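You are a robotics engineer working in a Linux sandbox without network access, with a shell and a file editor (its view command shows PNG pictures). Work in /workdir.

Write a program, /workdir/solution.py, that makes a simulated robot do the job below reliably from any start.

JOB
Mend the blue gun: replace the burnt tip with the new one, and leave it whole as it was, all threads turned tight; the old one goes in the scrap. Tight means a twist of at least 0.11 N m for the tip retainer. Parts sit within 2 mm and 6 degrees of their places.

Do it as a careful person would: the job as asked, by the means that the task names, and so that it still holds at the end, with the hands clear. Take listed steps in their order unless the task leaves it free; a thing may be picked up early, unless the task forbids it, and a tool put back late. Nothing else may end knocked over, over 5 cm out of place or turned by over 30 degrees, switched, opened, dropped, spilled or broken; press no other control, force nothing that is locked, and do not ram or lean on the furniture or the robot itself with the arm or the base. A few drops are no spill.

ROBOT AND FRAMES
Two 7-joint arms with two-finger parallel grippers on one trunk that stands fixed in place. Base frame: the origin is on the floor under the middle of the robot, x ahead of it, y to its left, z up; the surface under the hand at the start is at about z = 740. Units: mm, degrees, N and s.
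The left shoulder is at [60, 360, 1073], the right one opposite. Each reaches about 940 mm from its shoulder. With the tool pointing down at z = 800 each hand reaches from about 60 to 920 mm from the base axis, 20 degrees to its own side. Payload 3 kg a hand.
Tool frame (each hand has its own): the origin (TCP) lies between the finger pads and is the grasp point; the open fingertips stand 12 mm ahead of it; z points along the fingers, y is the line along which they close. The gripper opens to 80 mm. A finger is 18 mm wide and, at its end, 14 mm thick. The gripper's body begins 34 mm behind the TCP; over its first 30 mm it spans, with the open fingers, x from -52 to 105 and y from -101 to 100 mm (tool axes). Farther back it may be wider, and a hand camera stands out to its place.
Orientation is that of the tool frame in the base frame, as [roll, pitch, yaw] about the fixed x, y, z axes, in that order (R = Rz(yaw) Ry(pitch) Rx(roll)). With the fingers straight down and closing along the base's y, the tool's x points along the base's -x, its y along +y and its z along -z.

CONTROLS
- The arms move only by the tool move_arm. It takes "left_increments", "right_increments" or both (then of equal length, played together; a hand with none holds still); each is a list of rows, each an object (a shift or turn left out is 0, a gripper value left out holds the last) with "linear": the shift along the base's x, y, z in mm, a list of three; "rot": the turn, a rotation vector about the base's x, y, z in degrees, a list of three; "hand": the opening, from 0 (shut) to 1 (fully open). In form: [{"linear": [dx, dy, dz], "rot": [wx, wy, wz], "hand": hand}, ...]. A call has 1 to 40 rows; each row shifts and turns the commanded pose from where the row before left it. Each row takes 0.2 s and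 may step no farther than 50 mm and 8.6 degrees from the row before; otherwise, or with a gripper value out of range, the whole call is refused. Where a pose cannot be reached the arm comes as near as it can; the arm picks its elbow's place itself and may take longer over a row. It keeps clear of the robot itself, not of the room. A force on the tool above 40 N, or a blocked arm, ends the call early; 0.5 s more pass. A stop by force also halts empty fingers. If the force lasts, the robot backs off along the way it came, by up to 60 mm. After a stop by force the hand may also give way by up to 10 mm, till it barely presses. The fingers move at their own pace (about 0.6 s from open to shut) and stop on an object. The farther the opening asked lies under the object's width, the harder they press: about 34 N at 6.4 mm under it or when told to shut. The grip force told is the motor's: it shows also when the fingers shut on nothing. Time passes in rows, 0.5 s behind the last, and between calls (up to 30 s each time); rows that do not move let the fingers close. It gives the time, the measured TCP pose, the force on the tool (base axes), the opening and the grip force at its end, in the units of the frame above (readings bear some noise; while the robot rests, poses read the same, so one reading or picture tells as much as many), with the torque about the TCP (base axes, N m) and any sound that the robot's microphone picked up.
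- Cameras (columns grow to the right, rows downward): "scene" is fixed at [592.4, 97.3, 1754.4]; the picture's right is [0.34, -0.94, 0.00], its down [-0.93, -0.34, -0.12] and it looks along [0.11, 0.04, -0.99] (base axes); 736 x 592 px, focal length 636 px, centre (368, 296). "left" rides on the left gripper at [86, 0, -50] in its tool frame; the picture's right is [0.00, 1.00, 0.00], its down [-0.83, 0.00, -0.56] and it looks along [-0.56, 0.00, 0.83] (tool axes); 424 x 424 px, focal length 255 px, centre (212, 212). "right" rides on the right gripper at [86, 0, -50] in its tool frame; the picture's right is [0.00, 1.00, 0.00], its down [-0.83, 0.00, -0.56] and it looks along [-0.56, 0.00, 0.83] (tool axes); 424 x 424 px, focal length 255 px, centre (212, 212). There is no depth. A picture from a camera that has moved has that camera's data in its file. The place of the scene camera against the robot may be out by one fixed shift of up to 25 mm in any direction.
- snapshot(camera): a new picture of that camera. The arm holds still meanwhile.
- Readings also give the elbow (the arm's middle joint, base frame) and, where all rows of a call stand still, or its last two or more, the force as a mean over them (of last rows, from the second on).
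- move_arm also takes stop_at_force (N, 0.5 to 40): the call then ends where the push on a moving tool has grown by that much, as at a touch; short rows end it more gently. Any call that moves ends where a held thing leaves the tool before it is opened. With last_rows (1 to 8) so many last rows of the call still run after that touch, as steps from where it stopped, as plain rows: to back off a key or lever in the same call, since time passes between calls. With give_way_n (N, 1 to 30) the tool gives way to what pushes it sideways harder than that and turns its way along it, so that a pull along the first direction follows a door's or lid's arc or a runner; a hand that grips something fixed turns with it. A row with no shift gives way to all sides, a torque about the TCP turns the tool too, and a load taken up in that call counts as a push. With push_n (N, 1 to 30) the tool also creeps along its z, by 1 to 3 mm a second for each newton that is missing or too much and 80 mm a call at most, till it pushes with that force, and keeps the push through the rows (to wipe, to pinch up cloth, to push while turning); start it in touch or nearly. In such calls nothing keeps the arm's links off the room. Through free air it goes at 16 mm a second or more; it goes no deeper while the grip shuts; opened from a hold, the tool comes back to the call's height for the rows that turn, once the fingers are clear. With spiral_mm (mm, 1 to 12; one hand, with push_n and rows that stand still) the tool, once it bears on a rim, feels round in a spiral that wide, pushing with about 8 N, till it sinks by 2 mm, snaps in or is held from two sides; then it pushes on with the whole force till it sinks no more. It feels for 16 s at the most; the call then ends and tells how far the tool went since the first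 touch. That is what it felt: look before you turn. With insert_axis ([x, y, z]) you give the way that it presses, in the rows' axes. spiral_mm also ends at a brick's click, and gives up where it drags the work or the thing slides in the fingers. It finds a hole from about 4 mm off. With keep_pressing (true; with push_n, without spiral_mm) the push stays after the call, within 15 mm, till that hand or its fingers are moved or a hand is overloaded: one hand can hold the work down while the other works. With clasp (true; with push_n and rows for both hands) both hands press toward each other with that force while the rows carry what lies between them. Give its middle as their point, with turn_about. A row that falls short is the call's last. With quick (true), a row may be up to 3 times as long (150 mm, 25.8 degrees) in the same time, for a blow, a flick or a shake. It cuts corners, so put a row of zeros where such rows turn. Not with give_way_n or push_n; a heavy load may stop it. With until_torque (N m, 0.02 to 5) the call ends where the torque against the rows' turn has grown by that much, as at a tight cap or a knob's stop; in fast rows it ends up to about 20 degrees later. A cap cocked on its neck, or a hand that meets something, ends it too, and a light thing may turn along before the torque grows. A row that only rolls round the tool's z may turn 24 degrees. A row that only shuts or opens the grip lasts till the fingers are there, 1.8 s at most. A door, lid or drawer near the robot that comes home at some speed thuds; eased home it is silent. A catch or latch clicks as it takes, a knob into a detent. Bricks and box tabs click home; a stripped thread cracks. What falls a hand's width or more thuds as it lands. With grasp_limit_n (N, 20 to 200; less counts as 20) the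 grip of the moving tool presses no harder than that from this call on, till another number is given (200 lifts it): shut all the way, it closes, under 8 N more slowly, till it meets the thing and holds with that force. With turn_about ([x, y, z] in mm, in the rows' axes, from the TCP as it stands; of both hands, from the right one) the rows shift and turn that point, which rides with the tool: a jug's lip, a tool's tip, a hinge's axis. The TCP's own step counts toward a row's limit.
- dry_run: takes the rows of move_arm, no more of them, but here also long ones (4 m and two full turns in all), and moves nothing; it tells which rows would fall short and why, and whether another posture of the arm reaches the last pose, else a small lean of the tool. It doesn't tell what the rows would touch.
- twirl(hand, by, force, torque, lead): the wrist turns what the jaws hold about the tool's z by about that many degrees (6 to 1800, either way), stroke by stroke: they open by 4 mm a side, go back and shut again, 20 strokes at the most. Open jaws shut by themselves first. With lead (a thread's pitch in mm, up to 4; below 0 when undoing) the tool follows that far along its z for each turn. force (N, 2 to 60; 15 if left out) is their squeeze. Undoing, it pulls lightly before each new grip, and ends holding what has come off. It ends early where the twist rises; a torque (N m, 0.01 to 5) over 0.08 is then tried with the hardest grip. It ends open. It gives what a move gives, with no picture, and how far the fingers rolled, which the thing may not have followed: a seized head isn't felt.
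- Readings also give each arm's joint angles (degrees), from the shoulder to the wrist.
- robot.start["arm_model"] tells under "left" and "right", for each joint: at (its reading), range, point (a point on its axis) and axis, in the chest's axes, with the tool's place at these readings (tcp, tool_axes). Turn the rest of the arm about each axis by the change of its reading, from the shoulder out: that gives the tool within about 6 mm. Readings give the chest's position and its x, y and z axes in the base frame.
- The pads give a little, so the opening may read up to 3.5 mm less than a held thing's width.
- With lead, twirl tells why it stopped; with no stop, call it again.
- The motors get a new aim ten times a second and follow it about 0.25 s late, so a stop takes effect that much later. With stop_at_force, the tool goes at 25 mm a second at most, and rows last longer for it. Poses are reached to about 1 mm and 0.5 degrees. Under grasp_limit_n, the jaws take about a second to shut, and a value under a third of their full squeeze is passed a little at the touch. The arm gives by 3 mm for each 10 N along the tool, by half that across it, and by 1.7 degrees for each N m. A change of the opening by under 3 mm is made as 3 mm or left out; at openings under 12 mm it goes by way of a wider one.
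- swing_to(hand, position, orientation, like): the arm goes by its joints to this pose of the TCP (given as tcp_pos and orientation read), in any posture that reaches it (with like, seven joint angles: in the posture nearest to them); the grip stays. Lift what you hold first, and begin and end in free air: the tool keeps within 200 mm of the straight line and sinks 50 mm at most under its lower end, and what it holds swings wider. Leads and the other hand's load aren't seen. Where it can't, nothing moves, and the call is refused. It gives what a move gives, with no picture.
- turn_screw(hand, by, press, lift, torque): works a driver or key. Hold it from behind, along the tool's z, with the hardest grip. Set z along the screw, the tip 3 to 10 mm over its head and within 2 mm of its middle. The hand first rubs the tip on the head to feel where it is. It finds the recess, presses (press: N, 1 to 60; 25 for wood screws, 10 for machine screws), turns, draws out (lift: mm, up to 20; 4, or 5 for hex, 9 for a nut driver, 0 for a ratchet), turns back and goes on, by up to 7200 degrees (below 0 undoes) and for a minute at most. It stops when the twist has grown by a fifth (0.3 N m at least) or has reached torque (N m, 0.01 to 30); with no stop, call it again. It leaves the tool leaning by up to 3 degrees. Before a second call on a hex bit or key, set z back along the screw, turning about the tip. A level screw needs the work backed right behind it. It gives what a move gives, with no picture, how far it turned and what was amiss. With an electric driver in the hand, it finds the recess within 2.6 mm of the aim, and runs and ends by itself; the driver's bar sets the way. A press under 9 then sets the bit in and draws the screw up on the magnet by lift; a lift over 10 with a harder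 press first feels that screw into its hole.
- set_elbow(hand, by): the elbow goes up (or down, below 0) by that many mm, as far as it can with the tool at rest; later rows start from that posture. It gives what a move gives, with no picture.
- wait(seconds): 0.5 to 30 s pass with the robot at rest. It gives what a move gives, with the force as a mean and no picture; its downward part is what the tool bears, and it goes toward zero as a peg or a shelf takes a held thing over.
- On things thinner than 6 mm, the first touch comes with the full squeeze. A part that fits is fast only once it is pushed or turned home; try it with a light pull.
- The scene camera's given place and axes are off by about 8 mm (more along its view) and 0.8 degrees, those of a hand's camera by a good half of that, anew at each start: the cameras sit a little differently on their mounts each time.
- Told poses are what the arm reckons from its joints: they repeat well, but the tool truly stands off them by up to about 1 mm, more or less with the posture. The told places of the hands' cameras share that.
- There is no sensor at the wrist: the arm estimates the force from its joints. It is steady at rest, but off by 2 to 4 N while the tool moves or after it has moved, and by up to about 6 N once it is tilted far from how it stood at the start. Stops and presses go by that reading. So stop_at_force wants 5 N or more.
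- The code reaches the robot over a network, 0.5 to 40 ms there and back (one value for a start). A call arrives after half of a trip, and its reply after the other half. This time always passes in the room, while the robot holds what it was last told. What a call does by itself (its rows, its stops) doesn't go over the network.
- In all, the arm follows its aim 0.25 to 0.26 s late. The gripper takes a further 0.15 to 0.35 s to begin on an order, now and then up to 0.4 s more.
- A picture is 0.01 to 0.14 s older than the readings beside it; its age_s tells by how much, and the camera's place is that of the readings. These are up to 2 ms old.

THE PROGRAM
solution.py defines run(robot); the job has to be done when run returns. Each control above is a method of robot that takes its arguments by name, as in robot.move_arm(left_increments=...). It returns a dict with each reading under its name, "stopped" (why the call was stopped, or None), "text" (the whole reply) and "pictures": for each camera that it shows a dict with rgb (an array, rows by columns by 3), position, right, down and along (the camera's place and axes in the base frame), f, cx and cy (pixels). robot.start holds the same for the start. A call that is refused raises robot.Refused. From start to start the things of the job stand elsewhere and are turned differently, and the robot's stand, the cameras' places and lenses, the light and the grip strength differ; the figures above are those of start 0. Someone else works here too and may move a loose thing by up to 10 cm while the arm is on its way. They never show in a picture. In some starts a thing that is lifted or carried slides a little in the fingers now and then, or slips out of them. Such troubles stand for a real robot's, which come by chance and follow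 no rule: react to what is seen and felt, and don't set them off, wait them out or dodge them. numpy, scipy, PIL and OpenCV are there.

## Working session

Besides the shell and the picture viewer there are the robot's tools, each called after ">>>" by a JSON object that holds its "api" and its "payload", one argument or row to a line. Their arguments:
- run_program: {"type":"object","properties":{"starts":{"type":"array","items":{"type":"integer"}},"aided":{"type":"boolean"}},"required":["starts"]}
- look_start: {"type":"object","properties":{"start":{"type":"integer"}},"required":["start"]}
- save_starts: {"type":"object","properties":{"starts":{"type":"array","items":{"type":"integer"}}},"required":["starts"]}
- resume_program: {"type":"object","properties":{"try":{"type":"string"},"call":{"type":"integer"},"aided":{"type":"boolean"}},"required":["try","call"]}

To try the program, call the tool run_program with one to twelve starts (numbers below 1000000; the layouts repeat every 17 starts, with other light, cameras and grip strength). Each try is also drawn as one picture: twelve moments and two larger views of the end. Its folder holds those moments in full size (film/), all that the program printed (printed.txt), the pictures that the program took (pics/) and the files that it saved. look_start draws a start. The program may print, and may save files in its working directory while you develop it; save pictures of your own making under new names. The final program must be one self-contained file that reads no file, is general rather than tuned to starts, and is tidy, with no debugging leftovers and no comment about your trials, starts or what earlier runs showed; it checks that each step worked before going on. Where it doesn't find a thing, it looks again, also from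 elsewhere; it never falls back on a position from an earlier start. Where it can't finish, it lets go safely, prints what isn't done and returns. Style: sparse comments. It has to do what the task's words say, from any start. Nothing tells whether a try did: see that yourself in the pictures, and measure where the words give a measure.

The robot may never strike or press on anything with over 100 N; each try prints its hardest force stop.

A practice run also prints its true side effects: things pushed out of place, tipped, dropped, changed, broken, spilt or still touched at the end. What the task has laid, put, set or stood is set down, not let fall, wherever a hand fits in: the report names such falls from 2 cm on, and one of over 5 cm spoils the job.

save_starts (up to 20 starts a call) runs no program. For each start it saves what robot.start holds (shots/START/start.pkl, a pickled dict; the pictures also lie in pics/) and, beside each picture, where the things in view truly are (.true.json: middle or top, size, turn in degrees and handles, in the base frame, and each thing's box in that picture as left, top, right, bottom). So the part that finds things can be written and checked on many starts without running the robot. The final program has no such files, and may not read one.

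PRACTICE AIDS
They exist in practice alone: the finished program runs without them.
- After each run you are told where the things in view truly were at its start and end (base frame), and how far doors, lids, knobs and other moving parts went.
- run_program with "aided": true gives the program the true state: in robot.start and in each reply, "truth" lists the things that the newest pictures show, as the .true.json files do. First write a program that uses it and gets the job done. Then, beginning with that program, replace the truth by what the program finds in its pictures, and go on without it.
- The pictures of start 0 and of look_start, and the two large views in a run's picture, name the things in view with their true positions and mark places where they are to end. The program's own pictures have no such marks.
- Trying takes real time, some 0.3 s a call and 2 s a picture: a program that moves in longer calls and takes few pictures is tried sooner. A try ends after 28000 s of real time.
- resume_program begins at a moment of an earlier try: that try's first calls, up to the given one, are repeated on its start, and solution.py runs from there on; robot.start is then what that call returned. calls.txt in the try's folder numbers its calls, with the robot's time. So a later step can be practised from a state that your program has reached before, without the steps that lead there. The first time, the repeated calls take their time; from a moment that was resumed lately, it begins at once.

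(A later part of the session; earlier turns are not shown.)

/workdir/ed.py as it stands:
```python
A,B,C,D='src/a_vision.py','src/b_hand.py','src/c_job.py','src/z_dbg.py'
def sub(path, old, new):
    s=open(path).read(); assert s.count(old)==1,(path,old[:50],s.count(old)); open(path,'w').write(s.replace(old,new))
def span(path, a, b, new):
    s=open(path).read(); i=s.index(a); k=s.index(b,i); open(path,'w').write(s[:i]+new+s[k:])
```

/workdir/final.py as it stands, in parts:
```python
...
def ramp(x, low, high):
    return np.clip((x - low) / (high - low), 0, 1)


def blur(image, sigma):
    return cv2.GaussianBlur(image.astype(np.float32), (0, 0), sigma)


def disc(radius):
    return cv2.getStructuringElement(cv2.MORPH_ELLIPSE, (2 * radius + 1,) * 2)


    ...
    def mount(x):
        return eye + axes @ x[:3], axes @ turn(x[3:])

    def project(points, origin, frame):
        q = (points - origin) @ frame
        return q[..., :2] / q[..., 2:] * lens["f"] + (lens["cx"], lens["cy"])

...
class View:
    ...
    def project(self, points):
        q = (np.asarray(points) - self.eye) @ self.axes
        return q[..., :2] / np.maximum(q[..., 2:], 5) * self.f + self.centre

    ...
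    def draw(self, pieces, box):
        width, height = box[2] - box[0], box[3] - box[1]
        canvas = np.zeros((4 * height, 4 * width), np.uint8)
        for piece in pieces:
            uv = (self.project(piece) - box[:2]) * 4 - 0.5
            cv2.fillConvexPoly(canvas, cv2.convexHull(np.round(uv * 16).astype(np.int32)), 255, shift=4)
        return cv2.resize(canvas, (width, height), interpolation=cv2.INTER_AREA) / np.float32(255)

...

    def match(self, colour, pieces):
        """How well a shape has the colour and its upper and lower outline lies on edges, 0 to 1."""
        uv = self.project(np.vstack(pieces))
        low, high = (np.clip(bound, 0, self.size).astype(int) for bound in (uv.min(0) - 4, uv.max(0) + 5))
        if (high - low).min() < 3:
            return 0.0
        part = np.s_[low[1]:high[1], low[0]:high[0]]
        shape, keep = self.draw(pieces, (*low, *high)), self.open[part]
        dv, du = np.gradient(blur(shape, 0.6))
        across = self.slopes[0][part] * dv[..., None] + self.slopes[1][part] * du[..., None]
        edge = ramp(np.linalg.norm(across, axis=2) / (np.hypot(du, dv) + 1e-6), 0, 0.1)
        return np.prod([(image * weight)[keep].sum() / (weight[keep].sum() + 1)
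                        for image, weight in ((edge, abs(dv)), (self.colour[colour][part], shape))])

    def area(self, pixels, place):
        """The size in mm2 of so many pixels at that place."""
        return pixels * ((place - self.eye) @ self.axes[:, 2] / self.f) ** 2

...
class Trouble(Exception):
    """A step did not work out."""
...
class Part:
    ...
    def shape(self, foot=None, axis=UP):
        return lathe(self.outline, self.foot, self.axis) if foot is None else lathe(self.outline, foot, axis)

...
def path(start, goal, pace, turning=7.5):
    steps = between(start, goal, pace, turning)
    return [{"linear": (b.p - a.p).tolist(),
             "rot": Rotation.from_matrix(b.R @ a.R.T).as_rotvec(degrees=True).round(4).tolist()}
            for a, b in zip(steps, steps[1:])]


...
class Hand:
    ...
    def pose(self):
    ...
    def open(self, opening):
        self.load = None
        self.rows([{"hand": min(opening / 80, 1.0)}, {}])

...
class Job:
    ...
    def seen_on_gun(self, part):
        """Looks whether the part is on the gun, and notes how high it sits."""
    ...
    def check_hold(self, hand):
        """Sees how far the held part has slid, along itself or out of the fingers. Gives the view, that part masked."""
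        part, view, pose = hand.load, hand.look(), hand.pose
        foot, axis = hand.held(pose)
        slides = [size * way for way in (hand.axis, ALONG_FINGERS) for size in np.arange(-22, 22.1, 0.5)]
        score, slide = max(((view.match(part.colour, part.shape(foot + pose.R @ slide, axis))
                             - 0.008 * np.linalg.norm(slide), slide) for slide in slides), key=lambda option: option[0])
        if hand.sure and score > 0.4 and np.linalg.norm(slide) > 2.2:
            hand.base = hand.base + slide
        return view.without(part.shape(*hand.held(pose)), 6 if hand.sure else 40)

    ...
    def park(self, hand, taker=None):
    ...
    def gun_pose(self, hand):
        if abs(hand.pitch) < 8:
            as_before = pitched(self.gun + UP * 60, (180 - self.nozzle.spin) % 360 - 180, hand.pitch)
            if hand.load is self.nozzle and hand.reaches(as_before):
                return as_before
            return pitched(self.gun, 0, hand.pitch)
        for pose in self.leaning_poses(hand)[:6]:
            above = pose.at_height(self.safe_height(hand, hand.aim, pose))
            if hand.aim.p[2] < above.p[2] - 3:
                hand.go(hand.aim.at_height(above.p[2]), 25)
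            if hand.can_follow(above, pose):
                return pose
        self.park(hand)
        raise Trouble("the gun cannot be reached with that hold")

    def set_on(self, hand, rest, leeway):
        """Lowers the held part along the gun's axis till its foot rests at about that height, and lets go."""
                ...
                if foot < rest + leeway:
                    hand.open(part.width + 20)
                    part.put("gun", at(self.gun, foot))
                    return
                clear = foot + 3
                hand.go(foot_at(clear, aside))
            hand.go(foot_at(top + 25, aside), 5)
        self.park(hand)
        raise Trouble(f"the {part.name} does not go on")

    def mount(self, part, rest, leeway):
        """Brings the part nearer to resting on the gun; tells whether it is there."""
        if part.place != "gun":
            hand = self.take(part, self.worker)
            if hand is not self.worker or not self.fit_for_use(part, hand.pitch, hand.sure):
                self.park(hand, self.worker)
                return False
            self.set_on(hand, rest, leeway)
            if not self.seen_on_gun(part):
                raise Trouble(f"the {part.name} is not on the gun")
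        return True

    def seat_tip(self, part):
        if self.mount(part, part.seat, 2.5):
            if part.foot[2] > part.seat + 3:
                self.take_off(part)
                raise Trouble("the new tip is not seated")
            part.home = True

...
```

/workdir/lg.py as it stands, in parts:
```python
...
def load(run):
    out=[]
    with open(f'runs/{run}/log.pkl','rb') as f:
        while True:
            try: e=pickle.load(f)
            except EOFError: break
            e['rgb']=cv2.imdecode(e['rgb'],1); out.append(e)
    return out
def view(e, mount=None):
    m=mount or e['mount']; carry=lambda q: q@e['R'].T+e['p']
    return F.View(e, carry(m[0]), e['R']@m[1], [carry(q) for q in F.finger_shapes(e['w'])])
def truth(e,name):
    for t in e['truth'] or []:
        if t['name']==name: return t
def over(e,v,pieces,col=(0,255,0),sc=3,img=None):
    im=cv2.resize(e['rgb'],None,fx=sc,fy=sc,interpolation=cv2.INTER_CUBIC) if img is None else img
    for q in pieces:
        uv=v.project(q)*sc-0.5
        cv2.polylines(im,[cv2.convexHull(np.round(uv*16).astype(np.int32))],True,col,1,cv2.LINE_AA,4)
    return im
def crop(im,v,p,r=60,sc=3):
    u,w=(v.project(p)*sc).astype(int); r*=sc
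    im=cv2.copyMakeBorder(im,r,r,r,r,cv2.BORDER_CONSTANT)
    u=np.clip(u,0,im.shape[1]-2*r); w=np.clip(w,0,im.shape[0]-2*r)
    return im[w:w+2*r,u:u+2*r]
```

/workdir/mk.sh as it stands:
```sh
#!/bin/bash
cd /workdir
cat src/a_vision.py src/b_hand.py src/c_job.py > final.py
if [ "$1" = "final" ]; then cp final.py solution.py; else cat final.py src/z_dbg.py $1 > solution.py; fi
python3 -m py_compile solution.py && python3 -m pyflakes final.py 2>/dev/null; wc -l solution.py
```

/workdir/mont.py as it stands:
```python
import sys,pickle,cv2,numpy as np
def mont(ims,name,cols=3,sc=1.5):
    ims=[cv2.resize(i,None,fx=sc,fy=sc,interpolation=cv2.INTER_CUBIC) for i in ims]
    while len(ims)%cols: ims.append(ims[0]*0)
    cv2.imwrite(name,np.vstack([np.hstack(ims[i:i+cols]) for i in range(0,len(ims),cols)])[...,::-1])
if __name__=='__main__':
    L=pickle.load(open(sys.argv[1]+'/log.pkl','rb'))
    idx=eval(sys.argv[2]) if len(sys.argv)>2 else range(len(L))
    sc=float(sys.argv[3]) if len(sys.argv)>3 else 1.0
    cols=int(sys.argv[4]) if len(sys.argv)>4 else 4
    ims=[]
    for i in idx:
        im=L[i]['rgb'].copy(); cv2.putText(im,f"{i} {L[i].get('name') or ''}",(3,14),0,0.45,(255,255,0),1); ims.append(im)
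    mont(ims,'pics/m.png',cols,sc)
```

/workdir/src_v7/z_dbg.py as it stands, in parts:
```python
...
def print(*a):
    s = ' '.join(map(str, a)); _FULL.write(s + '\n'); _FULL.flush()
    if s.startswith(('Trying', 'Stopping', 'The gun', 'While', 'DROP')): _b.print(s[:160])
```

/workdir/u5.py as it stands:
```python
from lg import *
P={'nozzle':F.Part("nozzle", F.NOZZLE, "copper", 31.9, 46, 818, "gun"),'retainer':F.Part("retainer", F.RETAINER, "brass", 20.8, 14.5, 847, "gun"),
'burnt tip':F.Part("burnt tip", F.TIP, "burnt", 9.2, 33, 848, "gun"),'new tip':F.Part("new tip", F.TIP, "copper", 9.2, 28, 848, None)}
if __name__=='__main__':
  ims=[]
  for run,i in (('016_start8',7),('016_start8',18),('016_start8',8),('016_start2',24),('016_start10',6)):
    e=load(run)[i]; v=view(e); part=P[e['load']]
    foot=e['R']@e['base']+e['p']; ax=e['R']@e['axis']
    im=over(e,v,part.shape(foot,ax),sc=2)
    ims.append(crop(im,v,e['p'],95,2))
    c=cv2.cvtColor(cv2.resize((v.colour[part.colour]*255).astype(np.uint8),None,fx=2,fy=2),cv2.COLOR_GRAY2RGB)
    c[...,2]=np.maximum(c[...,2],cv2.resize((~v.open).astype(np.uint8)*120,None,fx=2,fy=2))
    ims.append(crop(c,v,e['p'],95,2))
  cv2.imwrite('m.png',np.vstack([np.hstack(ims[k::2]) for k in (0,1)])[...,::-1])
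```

```bash
cd /workdir && cat lg.py && cat u10.py && ls runs | sed 's/_start.*//' | uniq -c
```

```text
import pickle, numpy as np, cv2, sys
import importlib
import final as F
from mont import mont
np.set_printoptions(precision=2, suppress=True, linewidth=200)
def load(run):
    out=[]
    with open(f'runs/{run}/log.pkl','rb') as f:
        while True:
            try: e=pickle.load(f)
            except EOFError: break
            e['rgb']=cv2.imdecode(e['rgb'],1); out.append(e)
    return out
def view(e, mount=None):
    m=mount or e['mount']; carry=lambda q: q@e['R'].T+e['p']
    return F.View(e, carry(m[0]), e['R']@m[1], [carry(q) for q in F.finger_shapes(e['w'])])
def truth(e,name):
    for t in e['truth'] or []:
        if t['name']==name: return t
def over(e,v,pieces,col=(0,255,0),sc=3,img=None):
    im=cv2.resize(e['rgb'],None,fx=sc,fy=sc,interpolation=cv2.INTER_CUBIC) if img is None else img
    for q in pieces:
        uv=v.project(q)*sc-0.5
        cv2.polylines(im,[cv2.convexHull(np.round(uv*16).astype(np.int32))],True,col,1,cv2.LINE_AA,4)
    return im
def crop(im,v,p,r=60,sc=3):
    u,w=(v.project(p)*sc).astype(int); r*=sc
    im=cv2.copyMakeBorder(im,r,r,r,r,cv2.BORDER_CONSTANT)
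    u=np.clip(u,0,im.shape[1]-2*r); w=np.clip(w,0,im.shape[0]-2*r)
    return im[w:w+2*r,u:u+2*r]
from lg import *
from u5 import P
import sys
run=sys.argv[1]; idx=eval(sys.argv[2]); part=P[sys.argv[3]]; pos=np.array(eval(sys.argv[4]),float)
L=load(run); ims=[]
for i in idx:
    e=L[i]; v=view(e)
    print(i,e['name'],[(round(s,2),m.round()) for s,m,a in F.spot_part(v,part)])
    ims.append(crop(cv2.resize(e['rgb'],None,fx=2,fy=2),v,pos,80,2))
    c=cv2.cvtColor(cv2.resize((v.colour[part.colour]*255).astype(np.uint8),None,fx=2,fy=2),cv2.COLOR_GRAY2RGB)
    ims.append(crop(c,v,pos,80,2))
cv2.imwrite('m.png',np.vstack([np.hstack(ims[k::2]) for k in (0,1)])[...,::-1])
      1 002
      1 003
      1 004
      1 005
      1 006
      1 007
      1 008
      1 009
      1 010
     12 011
      4 012
      1 013
      1 014
      4 015
      4 016
      8 017
      8 018
      8 019
     12 020
     12 021
     12 022
      1 023
```

```bash
cd /workdir && cat u5.py | head -20; cat > w1.py <<'EOF'
from lg import *
from u5 import P
L=load('023_start310'); ims=[]
for i in (13,14,16):
    e=L[i]; v=view(e); part=P['new tip']
    ax=e['R']@e['axis']; t=np.array(truth(e,'new tip')['centre'],float); foot=t-ax*21.5
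    print([ (s,round(v.match('copper',part.shape(foot+ax*s,ax)),2)) for s in range(-12,13,1)])
    im=over(e,v,part.shape(foot,ax)); ims.append(crop(im,v,t,90,3))
    ims.append(crop(cv2.cvtColor(cv2.resize((v.colour['copper']*v.open*255+60*~v.open).astype(np.uint8),None,fx=3,fy=3),cv2.COLOR_GRAY2RGB),v,t,90,3))
cv2.imwrite('m.png',np.vstack([np.hstack(ims[k::2]) for k in (0,1)])[...,::-1])
EOF
python3 w1.py
```

```text
from lg import *
P={'nozzle':F.Part("nozzle", F.NOZZLE, "copper", 31.9, 46, 818, "gun"),'retainer':F.Part("retainer", F.RETAINER, "brass", 20.8, 14.5, 847, "gun"),
'burnt tip':F.Part("burnt tip", F.TIP, "burnt", 9.2, 33, 848, "gun"),'new tip':F.Part("new tip", F.TIP, "copper", 9.2, 28, 848, None)}
if __name__=='__main__':
  ims=[]
  for run,i in (('016_start8',7),('016_start8',18),('016_start8',8),('016_start2',24),('016_start10',6)):
    e=load(run)[i]; v=view(e); part=P[e['load']]
    foot=e['R']@e['base']+e['p']; ax=e['R']@e['axis']
    im=over(e,v,part.shape(foot,ax),sc=2)
    ims.append(crop(im,v,e['p'],95,2))
    c=cv2.cvtColor(cv2.resize((v.colour[part.colour]*255).astype(np.uint8),None,fx=2,fy=2),cv2.COLOR_GRAY2RGB)
    c[...,2]=np.maximum(c[...,2],cv2.resize((~v.open).astype(np.uint8)*120,None,fx=2,fy=2))
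    ims.append(crop(c,v,e['p'],95,2))
  cv2.imwrite('m.png',np.vstack([np.hstack(ims[k::2]) for k in (0,1)])[...,::-1])
[(-12, np.float32(0.11)), (-11, np.float32(0.11)), (-10, np.float32(0.11)), (-9, np.float32(0.11)), (-8, np.float32(0.12)), (-7, np.float32(0.15)), (-6, np.float32(0.17)), (-5, np.float32(0.23)), (-4, np.float32(0.28)), (-3, np.float32(0.38)), (-2, np.float32(0.43)), (-1, np.float32(0.55)), (0, np.float32(0.47)), (1, np.float32(0.56)), (2, np.float32(0.73)), (3, np.float32(0.61)), (4, np.float32(0.56)), (5, np.float32(0.49)), (6, np.float32(0.46)), (7, np.float32(0.4)), (8, np.float32(0.37)), (9, np.float32(0.57)), (10, np.float32(0.7)), (11, np.float32(0.66)), (12, np.float32(0.39))]
[(-12, np.float32(0.1)), (-11, np.float32(0.11)), (-10, np.float32(0.12)), (-9, np.float32(0.12)), (-8, np.float32(0.11)), (-7, np.float32(0.12)), (-6, np.float32(0.19)), (-5, np.float32(0.23)), (-4, np.float32(0.27)), (-3, np.float32(0.35)), (-2, np.float32(0.47)), (-1, np.float32(0.54)), (0, np.float32(0.61)), (1, np.float32(0.6)), (2, np.float32(0.68)), (3, np.float32(0.62)), (4, np.float32(0.57)), (5, np.float32(0.54)), (6, np.float32(0.57)), (7, np.float32(0.49)), (8, np.float32(0.35)), (9, np.float32(0.67)), (10, np.float32(0.78)), (11, np.float32(0.77)), (12, np.float32(0.43))]
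[(-12, np.float32(0.1)), (-11, np.float32(0.12)), (-10, np.float32(0.12)), (-9, np.float32(0.13)), (-8, np.float32(0.15)), (-7, np.float32(0.18)), (-6, np.float32(0.22)), (-5, np.float32(0.27)), (-4, np.float32(0.3)), (-3, np.float32(0.32)), (-2, np.float32(0.52)), (-1, np.float32(0.66)), (0, np.float32(0.65)), (1, np.float32(0.82)), (2, np.float32(0.71)), (3, np.float32(0.54)), (4, np.float32(0.46)), (5, np.float32(0.44)), (6, np.float32(0.53)), (7, np.float32(0.45)), (8, np.float32(0.33)), (9, np.float32(0.61)), (10, np.float32(0.75)), (11, np.float32(0.66)), (12, np.float32(0.36))]
```

View /workdir/m.png

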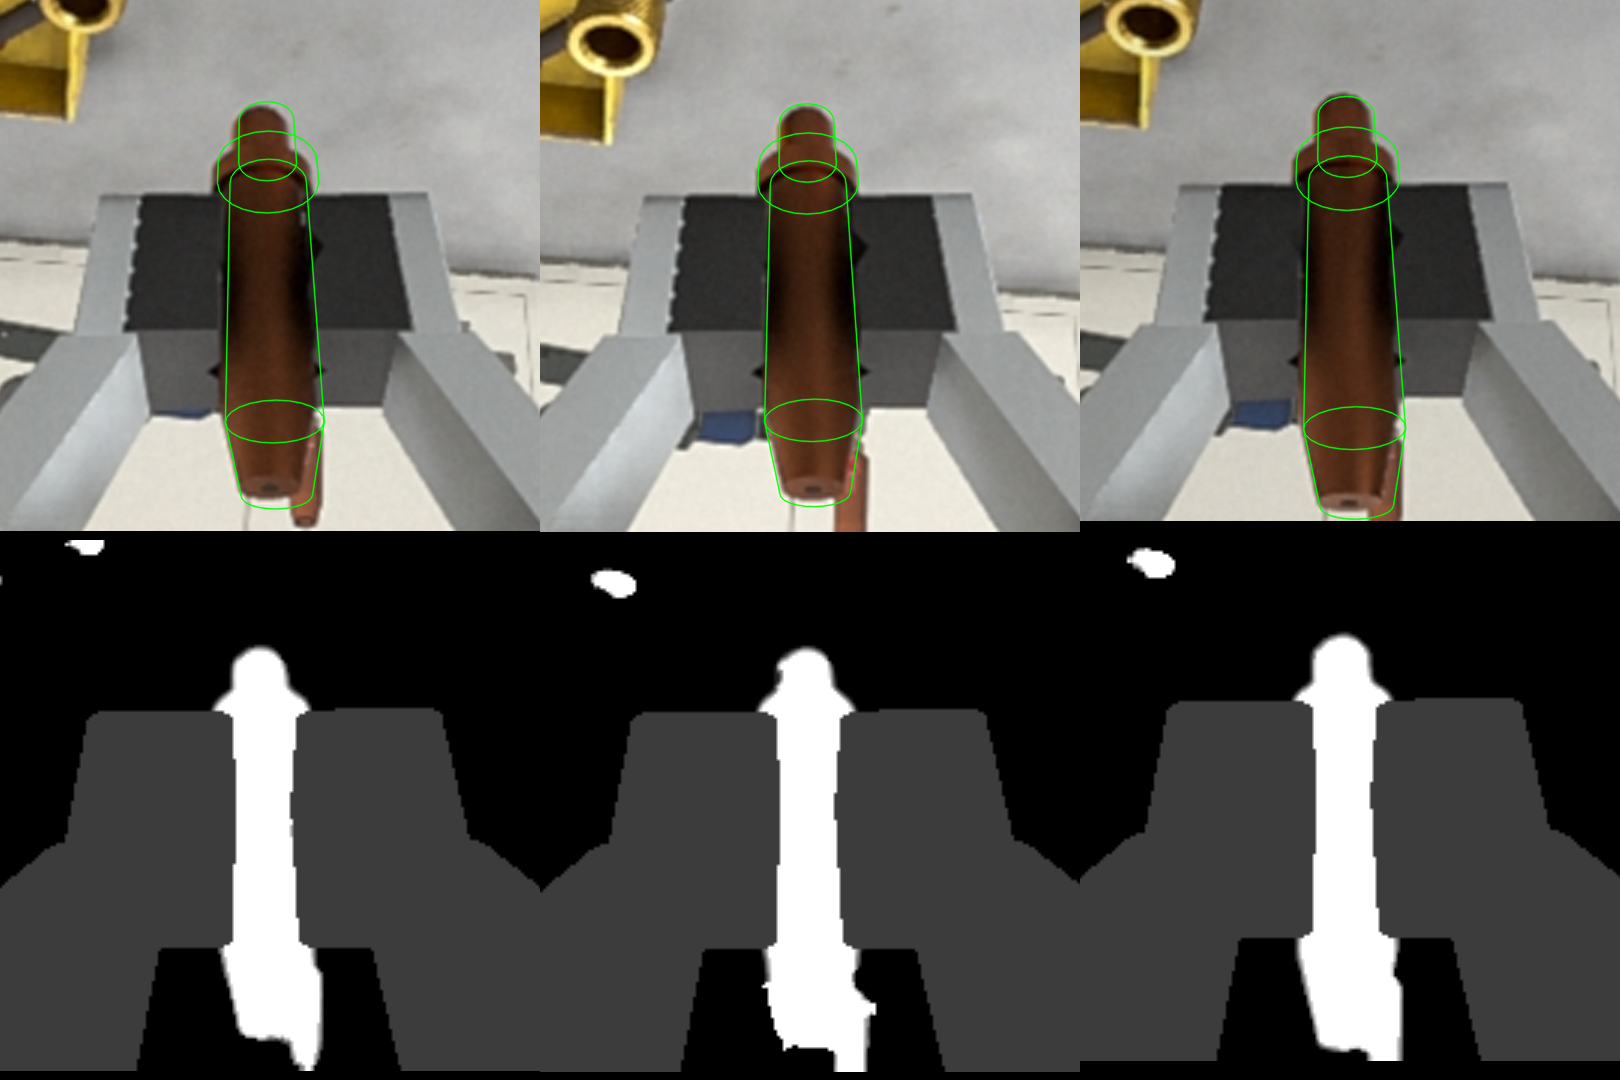

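```bash
cd /workdir && cat > w2.py <<'EOF'
from lg import *
from u5 import P
import glob, os, multiprocessing as mp
N={'nozzle':'gas nozzle','retainer':'tip retainer','burnt tip':'burnt tip','new tip':'new tip'}
def parts(view,colour,pieces):
    uv=view.project(np.vstack(pieces))
    low,high=(np.clip(b,0,view.size).astype(int) for b in (uv.min(0)-12,uv.max(0)+13))
    if (high-low).min()<3: return 0,0,1,1,0,0
    part=np.s_[low[1]:high[1],low[0]:high[0]]
    shape,keep=view.draw(pieces,(*low,*high)),view.open[part]
    dv,du=np.gradient(F.blur(shape,0.6))
    across=view.slopes[0][part]*dv[...,None]+view.slopes[1][part]*du[...,None]
    edge=F.ramp(np.linalg.norm(across,axis=2)/(np.hypot(du,dv)+1e-6),0,0.1)
    col=view.colour[colour][part]
    mean=lambda im,w:(im*w)[keep].sum()/(w[keep].sum()+1)
    band=cv2.dilate(shape,F.disc(9))-cv2.dilate(shape,F.disc(2))
    ends=cv2.dilate(shape,np.ones((19,1)))-cv2.dilate(shape,F.disc(2)); ends=np.maximum(ends,0)
    inner=np.maximum(cv2.erode(shape,F.disc(1))-cv2.erode(shape,np.ones((19,1))),0)
    return mean(edge,abs(dv)),mean(col,shape),mean(col,band),mean(col,ends),mean(col,inner),abs(dv)[keep].sum()
S=np.arange(-22,22.1,0.5)
def one(run):
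    out=[]
    try: L=load(run)
    except Exception as ex: return out
    for i,e in enumerate(L):
        if not e['name'].endswith('check_hold') or not e.get('load') or 'base' not in e: continue
        t=truth(e,N[e['load']])
        if t is None or abs(e['axis'][1])>0.01: continue
        part=P[e['load']]; v=view(e); ax=e['R']@e['axis']; foot=e['R']@e['base']+e['p']
        off=(np.array(t['centre'])-(foot+ax*part.length/2))@e['R']
        curves=[[parts(v,part.colour,part.shape(foot+e['R']@(s*way),ax)) for s in S] for way in (e['axis'],F.UP)]
        out.append(dict(run=run,i=i,name=e['name'],part=e['load'],axis=e['axis'],base=e['base'],off=off,tilt=t['tilt'],w=e['w'],ax=ax,c=np.array(curves,float)))
    return out
if __name__=='__main__':
    runs=sorted(os.path.basename(os.path.dirname(p)) for p in glob.glob('runs/*/log.pkl'))
    res=sum(mp.Pool(2).map(one,runs,1),[])
    pickle.dump(res,open('holds2.pkl','wb')); print(len(res))
EOF
time python3 w2.py
```

```text
452
real	1m14.367s
user	2m22.870s
sys	0m1.230s
```

```bash
cd /workdir && cat > w3.py <<'EOF'
import pickle, numpy as np
np.set_printoptions(precision=2,suppress=True,linewidth=200)
R=pickle.load(open('holds2.pkl','rb')); S=np.arange(-22,22.1,0.5)
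V={'old':lambda c:c[...,0]*c[...,1],
   'band':lambda c:c[...,0]*c[...,1]*(1-c[...,2]),
   'ends':lambda c:c[...,0]*c[...,1]*(1-c[...,3]),
   'ends_in':lambda c:c[...,0]*c[...,4]*(1-c[...,3]),
   'ends2':lambda c:c[...,0]*c[...,1]*(1-c[...,3])**2,
   'noedge':lambda c:c[...,4]*(1-c[...,3]),
   'sqedge':lambda c:np.sqrt(c[...,0])*c[...,4]*(1-c[...,3])}
if __name__=='__main__':
  print('true offsets >2.5:')
  for r in R:
    if np.linalg.norm(r['off'])>2.5: print(' ',r['run'],r['i'],r['name'],r['part'],r['off'],r['axis'],r['base'],r['tilt'])
  for part in ('new tip','burnt tip','retainer','nozzle'):
    for kind in ('up','side'):
        rs=[r for r in R if r['part']==part and (abs(r['axis'][2])>0.8)==(kind=='up') and np.linalg.norm(r['off'][:2] if kind=='up' else r['off'])<2.5]
        if not rs: continue
        print(part,kind,len(rs))
        for n,f in V.items():
            err=[];mar=[];pk=[]
            for r in rs:
                s=f(r['c'])[0]; t=r['off']@r['axis']
                err.append(S[s.argmax()]-t); near=abs(S-t)<=2.5; pk.append(s[near].max()); mar.append(s[near].max()-s[abs(S-t)>4.5].max())
            err=np.array(err)
            print(f'   {n:8s} bad {(abs(err)>2.5).sum():3d} med err {np.median(err):5.2f} sd {err[abs(err)<=2.5].std():.2f} peak',np.percentile(pk,[0,5,50]),'margin',np.percentile(mar,[0,5,25,50]))
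EOF
python3 w3.py
```

```text
true offsets >2.5:
  015_start0 14 scrap/check_hold burnt tip [-1.02 -0.25  2.93] [ 0.  0. -1.] [-0.16  0.   33.05] 21
  016_start8 19 park/check_hold retainer [-15.34   0.3    5.71] [ 0.  0. -1.] [15.74  0.    8.04] 0
  016_start8 24 park/check_hold retainer [-14.89   0.39   5.71] [ 0.  0. -1.] [15.39  0.    8.44] 0
  016_start8 33 park/check_hold retainer [-15.95   0.61   5.66] [ 0.  0. -1.] [15.75  0.    7.69] 0
  016_start8 38 park/check_hold retainer [-15.47   0.7    6.26] [ 0.  0. -1.] [15.69  0.    7.89] 0
  016_start8 43 park/check_hold retainer [-15.41   0.4    5.65] [ 0.  0. -1.] [15.61  0.    7.6 ] 0
  016_start8 48 park/check_hold retainer [-14.82   0.09   5.57] [ 0.  0. -1.] [15.52  0.    8.28] 0
  016_start8 53 park/check_hold retainer [-15.27   0.31   6.03] [ 0.  0. -1.] [15.78  0.    7.62] 1
  016_start8 58 park/check_hold retainer [-15.28   0.7    5.47] [ 0.  0. -1.] [15.57  0.    8.28] 0
  016_start8 63 park/check_hold retainer [-15.28   0.69   5.71] [ 0.  0. -1.] [15.58  0.    7.84] 0
  016_start8 68 park/check_hold retainer [-15.61   0.69   5.78] [ 0.  0. -1.] [15.6   0.    7.68] 1
  016_start8 73 park/check_hold retainer [-16.1    0.62   6.34] [ 0.  0. -1.] [15.99  0.    7.7 ] 0
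  016_start8 78 park/check_hold retainer [-15.48   0.     6.05] [ 0.  0. -1.] [15.87  0.    7.9 ] 0
  016_start8 83 park/check_hold retainer [-14.8    0.09   5.51] [ 0.  0. -1.] [15.9   0.    7.94] 0
  016_start8 88 park/check_hold retainer [-14.87   0.3    5.04] [ 0.  0. -1.] [15.58  0.    8.21] 0
  016_start8 93 park/check_hold retainer [-15.14   0.58   6.45] [ 0.  0. -1.] [15.93  0.    7.81] 0
  016_start8 98 park/check_hold retainer [-15.66   0.1    6.2 ] [ 0.  0. -1.] [15.76  0.    7.85] 0
  016_start8 103 park/check_hold retainer [-14.67   0.09   5.95] [ 0.  0. -1.] [15.47  0.    7.9 ] 0
  016_start8 108 park/check_hold retainer [-14.85   0.11   5.82] [ 0.  0. -1.] [15.95  0.    8.13] 0
  016_start8 113 park/check_hold retainer [-15.32   0.7    5.64] [ 0.  0. -1.] [15.73  0.    8.01] 0
  016_start8 118 park/check_hold retainer [-15.26   0.19   6.29] [ 0.  0. -1.] [15.47  0.    7.86] 0
  016_start8 123 park/check_hold retainer [-13.14   1.     5.41] [ 0.  0. -1.] [13.74  0.   11.14] 0
  016_start8 128 park/check_hold retainer [-15.08   0.19   6.48] [ 0.  0. -1.] [15.67  0.    7.77] 0
  016_start8 133 park/check_hold retainer [-14.8    0.41   5.36] [ 0.  0. -1.] [16.    0.    7.89] 0
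  016_start8 138 park/check_hold retainer [-16.11   0.49   6.27] [ 0.  0. -1.] [15.8   0.    7.68] 0
  016_start8 143 park/check_hold retainer [-15.36   0.68   5.7 ] [ 0.  0. -1.] [15.96  0.    7.75] 0
  016_start8 148 park/check_hold retainer [-15.15   0.2    5.93] [ 0.  0. -1.] [15.54  0.    8.53] 0
  016_start8 153 park/check_hold retainer [-15.49   0.5    6.22] [ 0.  0. -1.] [15.49  0.    8.33] 0
  017_start6 9 park/check_hold nozzle [ 2.28 -0.62 -1.59] [ 0.  0. -1.] [ 0.03 -0.   46.18] 3
  017_start9 31 set_on/check_hold nozzle [ 2.89  0.15 -1.9 ] [-0.87  0.   -0.5 ] [20.55  0.   17.91] 1
  017_start9 32 set_on/check_hold nozzle [ 3.37 -0.22 -2.14] [-0.87  0.   -0.5 ] [20.55  0.   17.91] 0
  017_start9 33 set_on/check_hold nozzle [ 3.07  0.02 -2.62] [-0.87  0.   -0.5 ] [20.55  0.   17.91] 0
  018_start11 30 set_on/check_hold new tip [-3.98 -0.56  0.9 ] [-0.75 -0.   -0.66] [12.86  0.   24.95] 4
  018_start11 31 set_on/check_hold new tip [-2.6  -0.32  3.6 ] [-0.75 -0.   -0.66] [10.61  0.   22.96] 12
  018_start12 8 scrap/check_hold burnt tip [-0.3   0.59  3.31] [ 0.  0. -1.] [-0.12  0.   32.94] 25
  018_start12 30 scrap/check_hold burnt tip [ 1.24  0.58 -2.21] [ 0.  0. -1.] [-0.12  0.   42.44] 14
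  018_start16 65 park/check_hold retainer [1.09 0.4  6.99] [0.26 0.   0.97] [-2.04  0.   -3.72] 115
  019_start0 28 set_on/check_hold new tip [-0.5   0.01  3.1 ] [1.   0.   0.06] [-24.13  -0.     5.48] 1
  019_start12 22 set_on/check_hold new tip [ 1.42 -0.09  2.47] [ 1.   -0.    0.06] [-24.03   0.     5.45] 1
  019_start12 23 set_on/check_hold new tip [-2.3  -0.45  2.74] [ 1.   -0.    0.06] [-20.54   0.     5.66] 1
  019_start12 24 set_on/check_hold new tip [-2.4   0.26  2.74] [ 1.   -0.    0.06] [-20.54   0.     5.66] 1
  020_start201 36 park/check_hold nozzle [-0.88 -0.28  2.6 ] [-1.  0.  0.] [41.77  0.    4.21] 88
  020_start204 6 park/check_hold nozzle [ 1.31 -0.33 13.19] [ 0.  0. -1.] [ 0.08  0.   45.91] 1
  020_start205 7 park/check_hold retainer [-0.81 -1.47  2.64] [ 0.  0. -1.] [ 0.11 -0.   14.62] 1
  021_start212 27 set_on/check_hold nozzle [ 1.16  0.2  12.27] [ 0.  0. -1.] [ 0.04 -0.   46.03] 0
  021_start213 7 park/check_hold retainer [0.16 0.07 3.74] [ 0.  0. -1.] [ 0.05 -0.   14.41] 1
  021_start217 9 scrap/check_hold burnt tip [ 0.16 -1.51  2.17] [ 0.  0. -1.] [ 0.12  0.   32.97] 25
  023_start310 14 set_on/check_hold new tip [0.18 0.11 9.37] [ 0.  0. -1.] [ 0.13  0.   18.23] 0
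  023_start310 15 set_on/check_hold new tip [-0.02  0.6   8.77] [ 0.  0. -1.] [ 0.13  0.   18.23] 1
  023_start310 16 set_on/check_hold new tip [2.28 0.51 6.97] [ 0.  0. -1.] [ 0.13  0.   18.23] 4
  023_start310 17 set_on/check_hold new tip [2.48 0.61 6.57] [ 0.  0. -1.] [ 0.13  0.   18.23] 4
  023_start310 18 park/check_hold new tip [2.38 0.3  6.47] [ 0.  0. -1.] [ 0.13  0.   18.23] 4
new tip up 46
   old      bad   4 med err -0.64 sd 1.00 peak [0.6  0.61 0.7 ] margin [-0.12 -0.06  0.14  0.25]
   band     bad   0 med err -0.64 sd 1.16 peak [0.53 0.57 0.69] margin [0.04 0.1  0.23 0.31]
   ends     bad   0 med err -0.64 sd 1.11 peak [0.48 0.52 0.69] margin [0.22 0.3  0.43 0.5 ]
   ends_in  bad   0 med err -0.68 sd 0.93 peak [0.38 0.42 0.58] margin [0.17 0.21 0.4  0.46]
   ends2    bad   0 med err -0.67 sd 1.11 peak [0.38 0.43 0.68] margin [0.22 0.29 0.52 0.56]
   noedge   bad   1 med err -0.70 sd 0.88 peak [0.54 0.63 0.76] margin [0.06 0.25 0.39 0.47]
   sqedge   bad   0 med err -0.70 sd 0.91 peak [0.47 0.51 0.66] margin [0.14 0.23 0.43 0.48]
new tip side 26
   old      bad   2 med err  0.66 sd 0.47 peak [0.51 0.58 0.7 ] margin [-0.02  0.06  0.21  0.29]
   band     bad   0 med err  0.64 sd 0.59 peak [0.51 0.58 0.7 ] margin [0.06 0.18 0.26 0.31]
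   ends     bad   0 med err  0.64 sd 0.58 peak [0.51 0.58 0.7 ] margin [0.11 0.18 0.3  0.35]
   ends_in  bad   0 med err  0.48 sd 0.45 peak [0.37 0.46 0.61] margin [0.15 0.24 0.39 0.43]
   ends2    bad   0 med err  0.64 sd 0.58 peak [0.51 0.58 0.7 ] margin [0.16 0.17 0.3  0.36]
   noedge   bad   0 med err  0.46 sd 0.53 peak [0.57 0.65 0.79] margin [0.09 0.32 0.39 0.43]
   sqedge   bad   0 med err  0.48 sd 0.47 peak [0.46 0.55 0.7 ] margin [0.13 0.28 0.42 0.45]
burnt tip up 71
   old      bad   3 med err -0.86 sd 0.88 peak [0.5  0.6  0.69] margin [-0.04  0.13  0.19  0.24]
   band     bad   0 med err -0.86 sd 0.89 peak [0.28 0.48 0.61] margin [0.01 0.14 0.23 0.29]
   ends     bad   1 med err -0.85 sd 0.95 peak [0.33 0.43 0.65] margin [-0.08  0.16  0.33  0.39]
   ends_in  bad   1 med err -0.85 sd 0.85 peak [0.32 0.48 0.61] margin [-0.13  0.23  0.35  0.42]
   ends2    bad   2 med err -0.83 sd 1.05 peak [0.15 0.32 0.62] margin [-0.03  0.13  0.36  0.46]
   noedge   bad   1 med err -0.80 sd 0.88 peak [0.43 0.64 0.8 ] margin [-0.1   0.19  0.38  0.44]
   sqedge   bad   1 med err -0.89 sd 0.92 peak [0.37 0.57 0.7 ] margin [-0.12  0.22  0.38  0.43]
burnt tip side 1
   old      bad   0 med err  1.22 sd 0.00 peak [0.63 0.63 0.63] margin [0.18 0.18 0.18 0.18]
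   band     bad   0 med err  1.22 sd 0.00 peak [0.62 0.62 0.62] margin [0.19 0.19 0.19 0.19]
   ends     bad   0 med err  1.22 sd 0.00 peak [0.63 0.63 0.63] margin [0.21 0.21 0.21 0.21]
   ends_in  bad   0 med err  1.22 sd 0.00 peak [0.58 0.58 0.58] margin [0.34 0.34 0.34 0.34]
   ends2    bad   0 med err  1.22 sd 0.00 peak [0.62 0.62 0.62] margin [0.23 0.23 0.23 0.23]
   noedge   bad   0 med err  0.72 sd 0.00 peak [0.75 0.75 0.75] margin [0.38 0.38 0.38 0.38]
   sqedge   bad   0 med err  0.72 sd 0.00 peak [0.66 0.66 0.66] margin [0.36 0.36 0.36 0.36]
retainer up 126
   old      bad   0 med err -0.48 sd 0.56 peak [0.79 0.91 0.95] margin [0.13 0.15 0.24 0.51]
   band     bad   0 med err -0.46 sd 0.56 peak [0.4  0.45 0.93] margin [0.22 0.27 0.37 0.64]
   ends     bad   0 med err -0.45 sd 0.56 peak [0.47 0.48 0.93] margin [0.19 0.2  0.44 0.69]
   ends_in  bad   0 med err -0.45 sd 0.56 peak [0.47 0.48 0.92] margin [0.19 0.21 0.44 0.75]
   ends2    bad   0 med err -0.43 sd 0.55 peak [0.24 0.25 0.92] margin [0.13 0.14 0.29 0.8 ]
   noedge   bad   0 med err -0.38 sd 0.56 peak [0.5  0.51 0.96] margin [0.13 0.14 0.3  0.67]
   sqedge   bad   0 med err -0.43 sd 0.56 peak [0.49 0.5  0.94] margin [0.17 0.18 0.38 0.73]
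retainer side 43
   old      bad   0 med err -0.22 sd 0.77 peak [0.6  0.81 0.91] margin [0.16 0.3  0.34 0.37]
   band     bad   0 med err -0.22 sd 0.77 peak [0.6  0.77 0.91] margin [0.16 0.36 0.5  0.54]
   ends     bad   0 med err -0.22 sd 0.77 peak [0.6  0.77 0.91] margin [0.16 0.39 0.54 0.56]
   ends_in  bad   0 med err -0.19 sd 0.72 peak [0.39 0.53 0.88] margin [0.14 0.29 0.6  0.64]
   ends2    bad   0 med err -0.19 sd 0.80 peak [0.6  0.67 0.9 ] margin [0.16 0.46 0.59 0.64]
   noedge   bad   0 med err  0.14 sd 0.65 peak [0.54 0.56 0.95] margin [0.09 0.13 0.42 0.54]
   sqedge   bad   0 med err -0.09 sd 0.74 peak [0.46 0.54 0.91] margin [0.12 0.23 0.54 0.61]
nozzle up 83
   old      bad   0 med err  0.27 sd 0.71 peak [0.61 0.86 0.94] margin [0.03 0.18 0.27 0.35]
   band     bad   0 med err  0.27 sd 0.72 peak [0.6  0.81 0.93] margin [0.05 0.23 0.32 0.39]
   ends     bad   0 med err  0.25 sd 0.73 peak [0.6  0.86 0.94] margin [0.08 0.23 0.31 0.42]
   ends_in  bad   0 med err  0.57 sd 0.75 peak [0.55 0.84 0.89] margin [0.27 0.44 0.55 0.61]
   ends2    bad   0 med err  0.25 sd 0.72 peak [0.59 0.84 0.94] margin [0.13 0.23 0.32 0.47]
   noedge   bad   1 med err  0.99 sd 0.77 peak [0.78 0.9  0.94] margin [0.11 0.24 0.31 0.38]
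   sqedge   bad   0 med err  0.69 sd 0.78 peak [0.64 0.86 0.91] margin [0.27 0.36 0.44 0.52]
nozzle side 18
   old      bad   1 med err  0.31 sd 0.47 peak [0.58 0.62 0.8 ] margin [-0.    0.06  0.12  0.23]
   band     bad   1 med err  0.31 sd 0.54 peak [0.58 0.6  0.78] margin [-0.02  0.05  0.27  0.35]
   ends     bad   1 med err  0.31 sd 0.50 peak [0.58 0.58 0.79] margin [-0.    0.06  0.21  0.35]
   ends_in  bad   0 med err  0.31 sd 0.48 peak [0.39 0.43 0.64] margin [0.17 0.19 0.36 0.47]
   ends2    bad   1 med err  0.31 sd 0.50 peak [0.44 0.56 0.76] margin [-0.    0.05  0.16  0.34]
   noedge   bad   0 med err  0.31 sd 0.63 peak [0.56 0.61 0.79] margin [0.29 0.29 0.37 0.4 ]
   sqedge   bad   0 med err  0.31 sd 0.51 peak [0.49 0.53 0.71] margin [0.22 0.24 0.38 0.46]
```

```bash
cd /workdir && cat > e10.py <<'EOF'
from ed import *
span(A,'''    def match(self, colour, pieces):''','''    def area(self, pixels, place):''','''    def match(self, colour, pieces, whole=False):
        """How well a shape has the colour and its upper and lower outline lies on edges, 0 to 1.
        For a whole thing, the colour also has to reach that outline and end there."""
        uv = self.project(np.vstack(pieces))
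        low, high = (np.clip(bound, 0, self.size).astype(int) for bound in (uv.min(0) - 12, uv.max(0) + 13))
        if (high - low).min() < 3:
            return 0.0
        part = np.s_[low[1]:high[1], low[0]:high[0]]
        shape, keep, seen = self.draw(pieces, (*low, *high)), self.open[part], self.colour[colour][part]
        dv, du = np.gradient(blur(shape, 0.6))
        across = self.slopes[0][part] * dv[..., None] + self.slopes[1][part] * du[..., None]
        edge = ramp(np.linalg.norm(across, axis=2) / (np.hypot(du, dv) + 1e-6), 0, 0.1)

        def mean(image, weight):
            weight = np.maximum(weight, 0)
            return (image * weight)[keep].sum() / (weight[keep].sum() + 1)

        if not whole:
            return mean(edge, abs(dv)) * mean(seen, shape)
        upright = np.ones((19, 1))
        within = cv2.erode(shape, disc(1)) - cv2.erode(shape, upright)
        beyond = cv2.dilate(shape, upright) - cv2.dilate(shape, disc(2))
        return mean(edge, abs(dv)) * mean(seen, within) * (1 - mean(seen, beyond))

''')
sub(C,'''        score, slide = max(((view.match(part.colour, part.shape(foot + pose.R @ slide, axis))
''','''        score, slide = max(((view.match(part.colour, part.shape(foot + pose.R @ slide, axis), whole=True)
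''')
sub(C,'''        if hand.sure and score > 0.4 and np.linalg.norm(slide) > 2.2:''','''        if hand.sure and score > 0.28 and np.linalg.norm(slide) > 2.2:''')
sub(C,'''        self.park(hand)
        raise Trouble("the gun cannot be reached with that hold")''','''        raise Trouble("the gun cannot be reached with that hold")''')
sub(C,'''        self.park(hand)
        raise Trouble(f"the {part.name} does not go on")''','''        raise Trouble(f"the {part.name} does not go on")''')
sub(C,'''            self.set_on(hand, rest, leeway)
            if not self.seen_on_gun(part):''','''            try:
                self.set_on(hand, rest, leeway)
            except Trouble:
                if hand.load:
                    self.park(hand)
                raise
            if not self.seen_on_gun(part):''')
sub(C,'''        if self.mount(part, part.seat, 2.5):''','''        if self.mount(part, part.seat, 4):''')
EOF
python3 e10.py && ./mk.sh && cat > w4.py <<'EOF'
from w3 import *
f=V['ends_in']
for r in R:
    s=f(r['c'])-0.008*abs(S); k=np.unravel_index(s.argmax(),s.shape); slide=S[k[1]]*(r['axis'],np.array([0,0,1.]))[k[0]]
    acc=s.max()>0.28 and np.linalg.norm(slide)>2.2
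    o=V['old'](r['c'])-0.008*abs(S); ko=np.unravel_index(o.argmax(),o.shape); so=S[ko[1]]*(r['axis'],np.array([0,0,1.]))[ko[0]]*(o.max()>0.4 and abs(S[ko[1]])>2.2)
    left=r['off']-slide*acc
    if r['run']=='016_start8' and r['i']>18: continue
    if acc or np.linalg.norm(left)>2.5 or np.linalg.norm(so)>0: print(r['run'],r['i'],r['name'][:6],r['part'],'ax',r['axis'],'off',r['off'].round(1),'new',(slide*acc).round(1),round(s.max(),2),'old',so.round(1),'tilt',r['tilt'],'<<<' if np.linalg.norm(left)>2.5 else '')
EOF
python3 w4.py
```

```text
1589 solution.py
015_start0 14 scrap/ burnt tip ax [ 0.  0. -1.] off [-1.  -0.3  2.9] new [-0. -0.  3.] 0.72 old [-0. -0.  3.] tilt 21 
015_start0 26 set_on retainer ax [ 0.  0. -1.] off [-0.2  0.1  2.1] new [-0. -0.  3.] 0.9 old [-0. -0.  3.] tilt 0 
016_start8 8 scrap/ burnt tip ax [ 0.  0. -1.] off [ 1.4 -0.2  1.6] new [-0.  -0.   2.5] 0.71 old [-0.  -0.   2.5] tilt 20 
017_start6 9 park/c nozzle ax [ 0.  0. -1.] off [ 2.3 -0.6 -1.6] new [ 0.  0. -0.] 0.95 old [ 0.  0. -0.] tilt 3 <<<
017_start9 31 set_on nozzle ax [-0.87  0.   -0.5 ] off [ 2.9  0.2 -1.9] new [-0.  0. -0.] 0.8 old [-0.  0. -0.] tilt 1 <<<
017_start9 32 set_on nozzle ax [-0.87  0.   -0.5 ] off [ 3.4 -0.2 -2.1] new [-0.  0. -0.] 0.94 old [-0.  0. -0.] tilt 0 <<<
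017_start9 33 set_on nozzle ax [-0.87  0.   -0.5 ] off [ 3.1  0.  -2.6] new [-0.  0. -0.] 0.93 old [-0.  0. -0.] tilt 0 <<<
018_start11 30 set_on new tip ax [-0.75 -0.   -0.66] off [-4.  -0.6  0.9] new [-2.2 -0.  -2. ] 0.4 old [-2.2 -0.  -2. ] tilt 4 <<<
018_start11 31 set_on new tip ax [-0.75 -0.   -0.66] off [-2.6 -0.3  3.6] new [0. 0. 0.] 0.45 old [-0. -0. -0.] tilt 12 <<<
018_start12 8 scrap/ burnt tip ax [ 0.  0. -1.] off [-0.3  0.6  3.3] new [-0. -0.  5.] 0.44 old [-0. -0.  3.] tilt 25 
018_start12 14 scrap/ burnt tip ax [ 0.  0. -1.] off [-0.7  0.6  2. ] new [-0. -0.  3.] 0.58 old [-0. -0.  3.] tilt 24 
018_start12 22 scrap/ burnt tip ax [ 0.  0. -1.] off [0.8 0.9 0.5] new [-0.  -0.   2.5] 0.88 old [-0.  -0.   2.5] tilt 20 
018_start12 24 scrap/ burnt tip ax [ 0.  0. -1.] off [0.7 0.9 0.3] new [-0.  -0.   2.5] 0.88 old [-0.  -0.   2.5] tilt 21 <<<
018_start12 26 scrap/ burnt tip ax [ 0.  0. -1.] off [0.4 0.8 0.4] new [-0.  -0.   2.5] 0.88 old [-0.  -0.   2.5] tilt 20 
018_start12 28 scrap/ burnt tip ax [ 0.  0. -1.] off [0.7 0.6 1.4] new [-0.  -0.   3.5] 0.88 old [-0.  -0.   3.5] tilt 19 
018_start12 30 scrap/ burnt tip ax [ 0.  0. -1.] off [ 1.2  0.6 -2.2] new [ 0.  0. -0.] 0.82 old [ 0.  0. -0.] tilt 14 <<<
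018_start12 44 park/c new tip ax [-0.75 -0.   -0.66] off [-0.5 -0.3 -0.7] new [-0.  -0.  -2.5] 0.7 old [-0. -0. -0.] tilt 91 
018_start16 65 park/c retainer ax [0.26 0.   0.97] off [1.1 0.4 7. ] new [0. 0. 8.] 0.59 old [0.  0.  8.5] tilt 115 
019_start0 28 set_on new tip ax [1.   0.   0.06] off [-0.5  0.   3.1] new [0. 0. 3.] 0.51 old [0. 0. 3.] tilt 1 
019_start12 22 set_on new tip ax [ 1.   -0.    0.06] off [ 1.4 -0.1  2.5] new [0. 0. 5.] 0.52 old [0. 0. 5.] tilt 1 <<<
019_start12 23 set_on new tip ax [ 1.   -0.    0.06] off [-2.3 -0.4  2.7] new [0.  0.  3.5] 0.32 old [0.  0.  3.5] tilt 1 
019_start12 24 set_on new tip ax [ 1.   -0.    0.06] off [-2.4  0.3  2.7] new [0.  0.  3.5] 0.3 old [0.  0.  3.5] tilt 1 <<<
019_start15 9 park/c retainer ax [ 0.  0. -1.] off [ 0.1 -0.4  2. ] new [-0. -0.  0.] 0.93 old [-0.  -0.   2.5] tilt 1 
019_start3 10 scrap/ burnt tip ax [ 0.  0. -1.] off [-0.1 -0.5 -0.2] new [ 0.   0.  -2.5] 0.55 old [ 0.   0.  -2.5] tilt 10 
020_start201 36 park/c nozzle ax [-1.  0.  0.] off [-0.9 -0.3  2.6] new [0. 0. 0.] 0.81 old [0. 0. 0.] tilt 88 <<<
020_start204 6 park/c nozzle ax [ 0.  0. -1.] off [ 1.3 -0.3 13.2] new [-0. -0. 14.] 0.71 old [-0.  -0.  13.5] tilt 1 
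020_start205 7 park/c retainer ax [ 0.  0. -1.] off [-0.8 -1.5  2.6] new [-0. -0.  3.] 0.86 old [-0. -0.  3.] tilt 1 
020_start205 8 park/c burnt tip ax [ 0.  0. -1.] off [ 0.4 -1.1  0.1] new [ 0.   0.  -5.5] 0.47 old [-0. -0.  0.] tilt 0 <<<
021_start212 27 set_on nozzle ax [ 0.  0. -1.] off [ 1.2  0.2 12.3] new [-0. -0. 14.] 0.79 old [-0. -0. 14.] tilt 0 
021_start213 7 park/c retainer ax [ 0.  0. -1.] off [0.2 0.1 3.7] new [-0. -0.  4.] 0.92 old [-0. -0.  4.] tilt 1 
021_start217 9 scrap/ burnt tip ax [ 0.  0. -1.] off [ 0.2 -1.5  2.2] new [-0.  -0.   2.5] 0.37 old [-0. -0.  3.] tilt 25 
023_start310 13 set_on new tip ax [ 0.  0. -1.] off [ 1.   0.6 -0.6] new [ 0.   0.  -2.5] 0.59 old [ 0.   0.  -9.5] tilt 0 
023_start310 14 set_on new tip ax [ 0.  0. -1.] off [0.2 0.1 9.4] new [-0. -0.  7.] 0.56 old [ 0.  0. -0.] tilt 0 
023_start310 15 set_on new tip ax [ 0.  0. -1.] off [-0.   0.6  8.8] new [-0. -0.  7.] 0.63 old [ 0.  0. -0.] tilt 1 
023_start310 16 set_on new tip ax [ 0.  0. -1.] off [2.3 0.5 7. ] new [-0. -0.  8.] 0.68 old [ 0.  0. -0.] tilt 4 <<<
023_start310 17 set_on new tip ax [ 0.  0. -1.] off [2.5 0.6 6.6] new [-0. -0.  8.] 0.69 old [ 0.  0. -0.] tilt 4 <<<
023_start310 18 park/c new tip ax [ 0.  0. -1.] off [2.4 0.3 6.5] new [-0. -0.  8.] 0.8 old [-0. -0.  8.] tilt 4 <<<
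```

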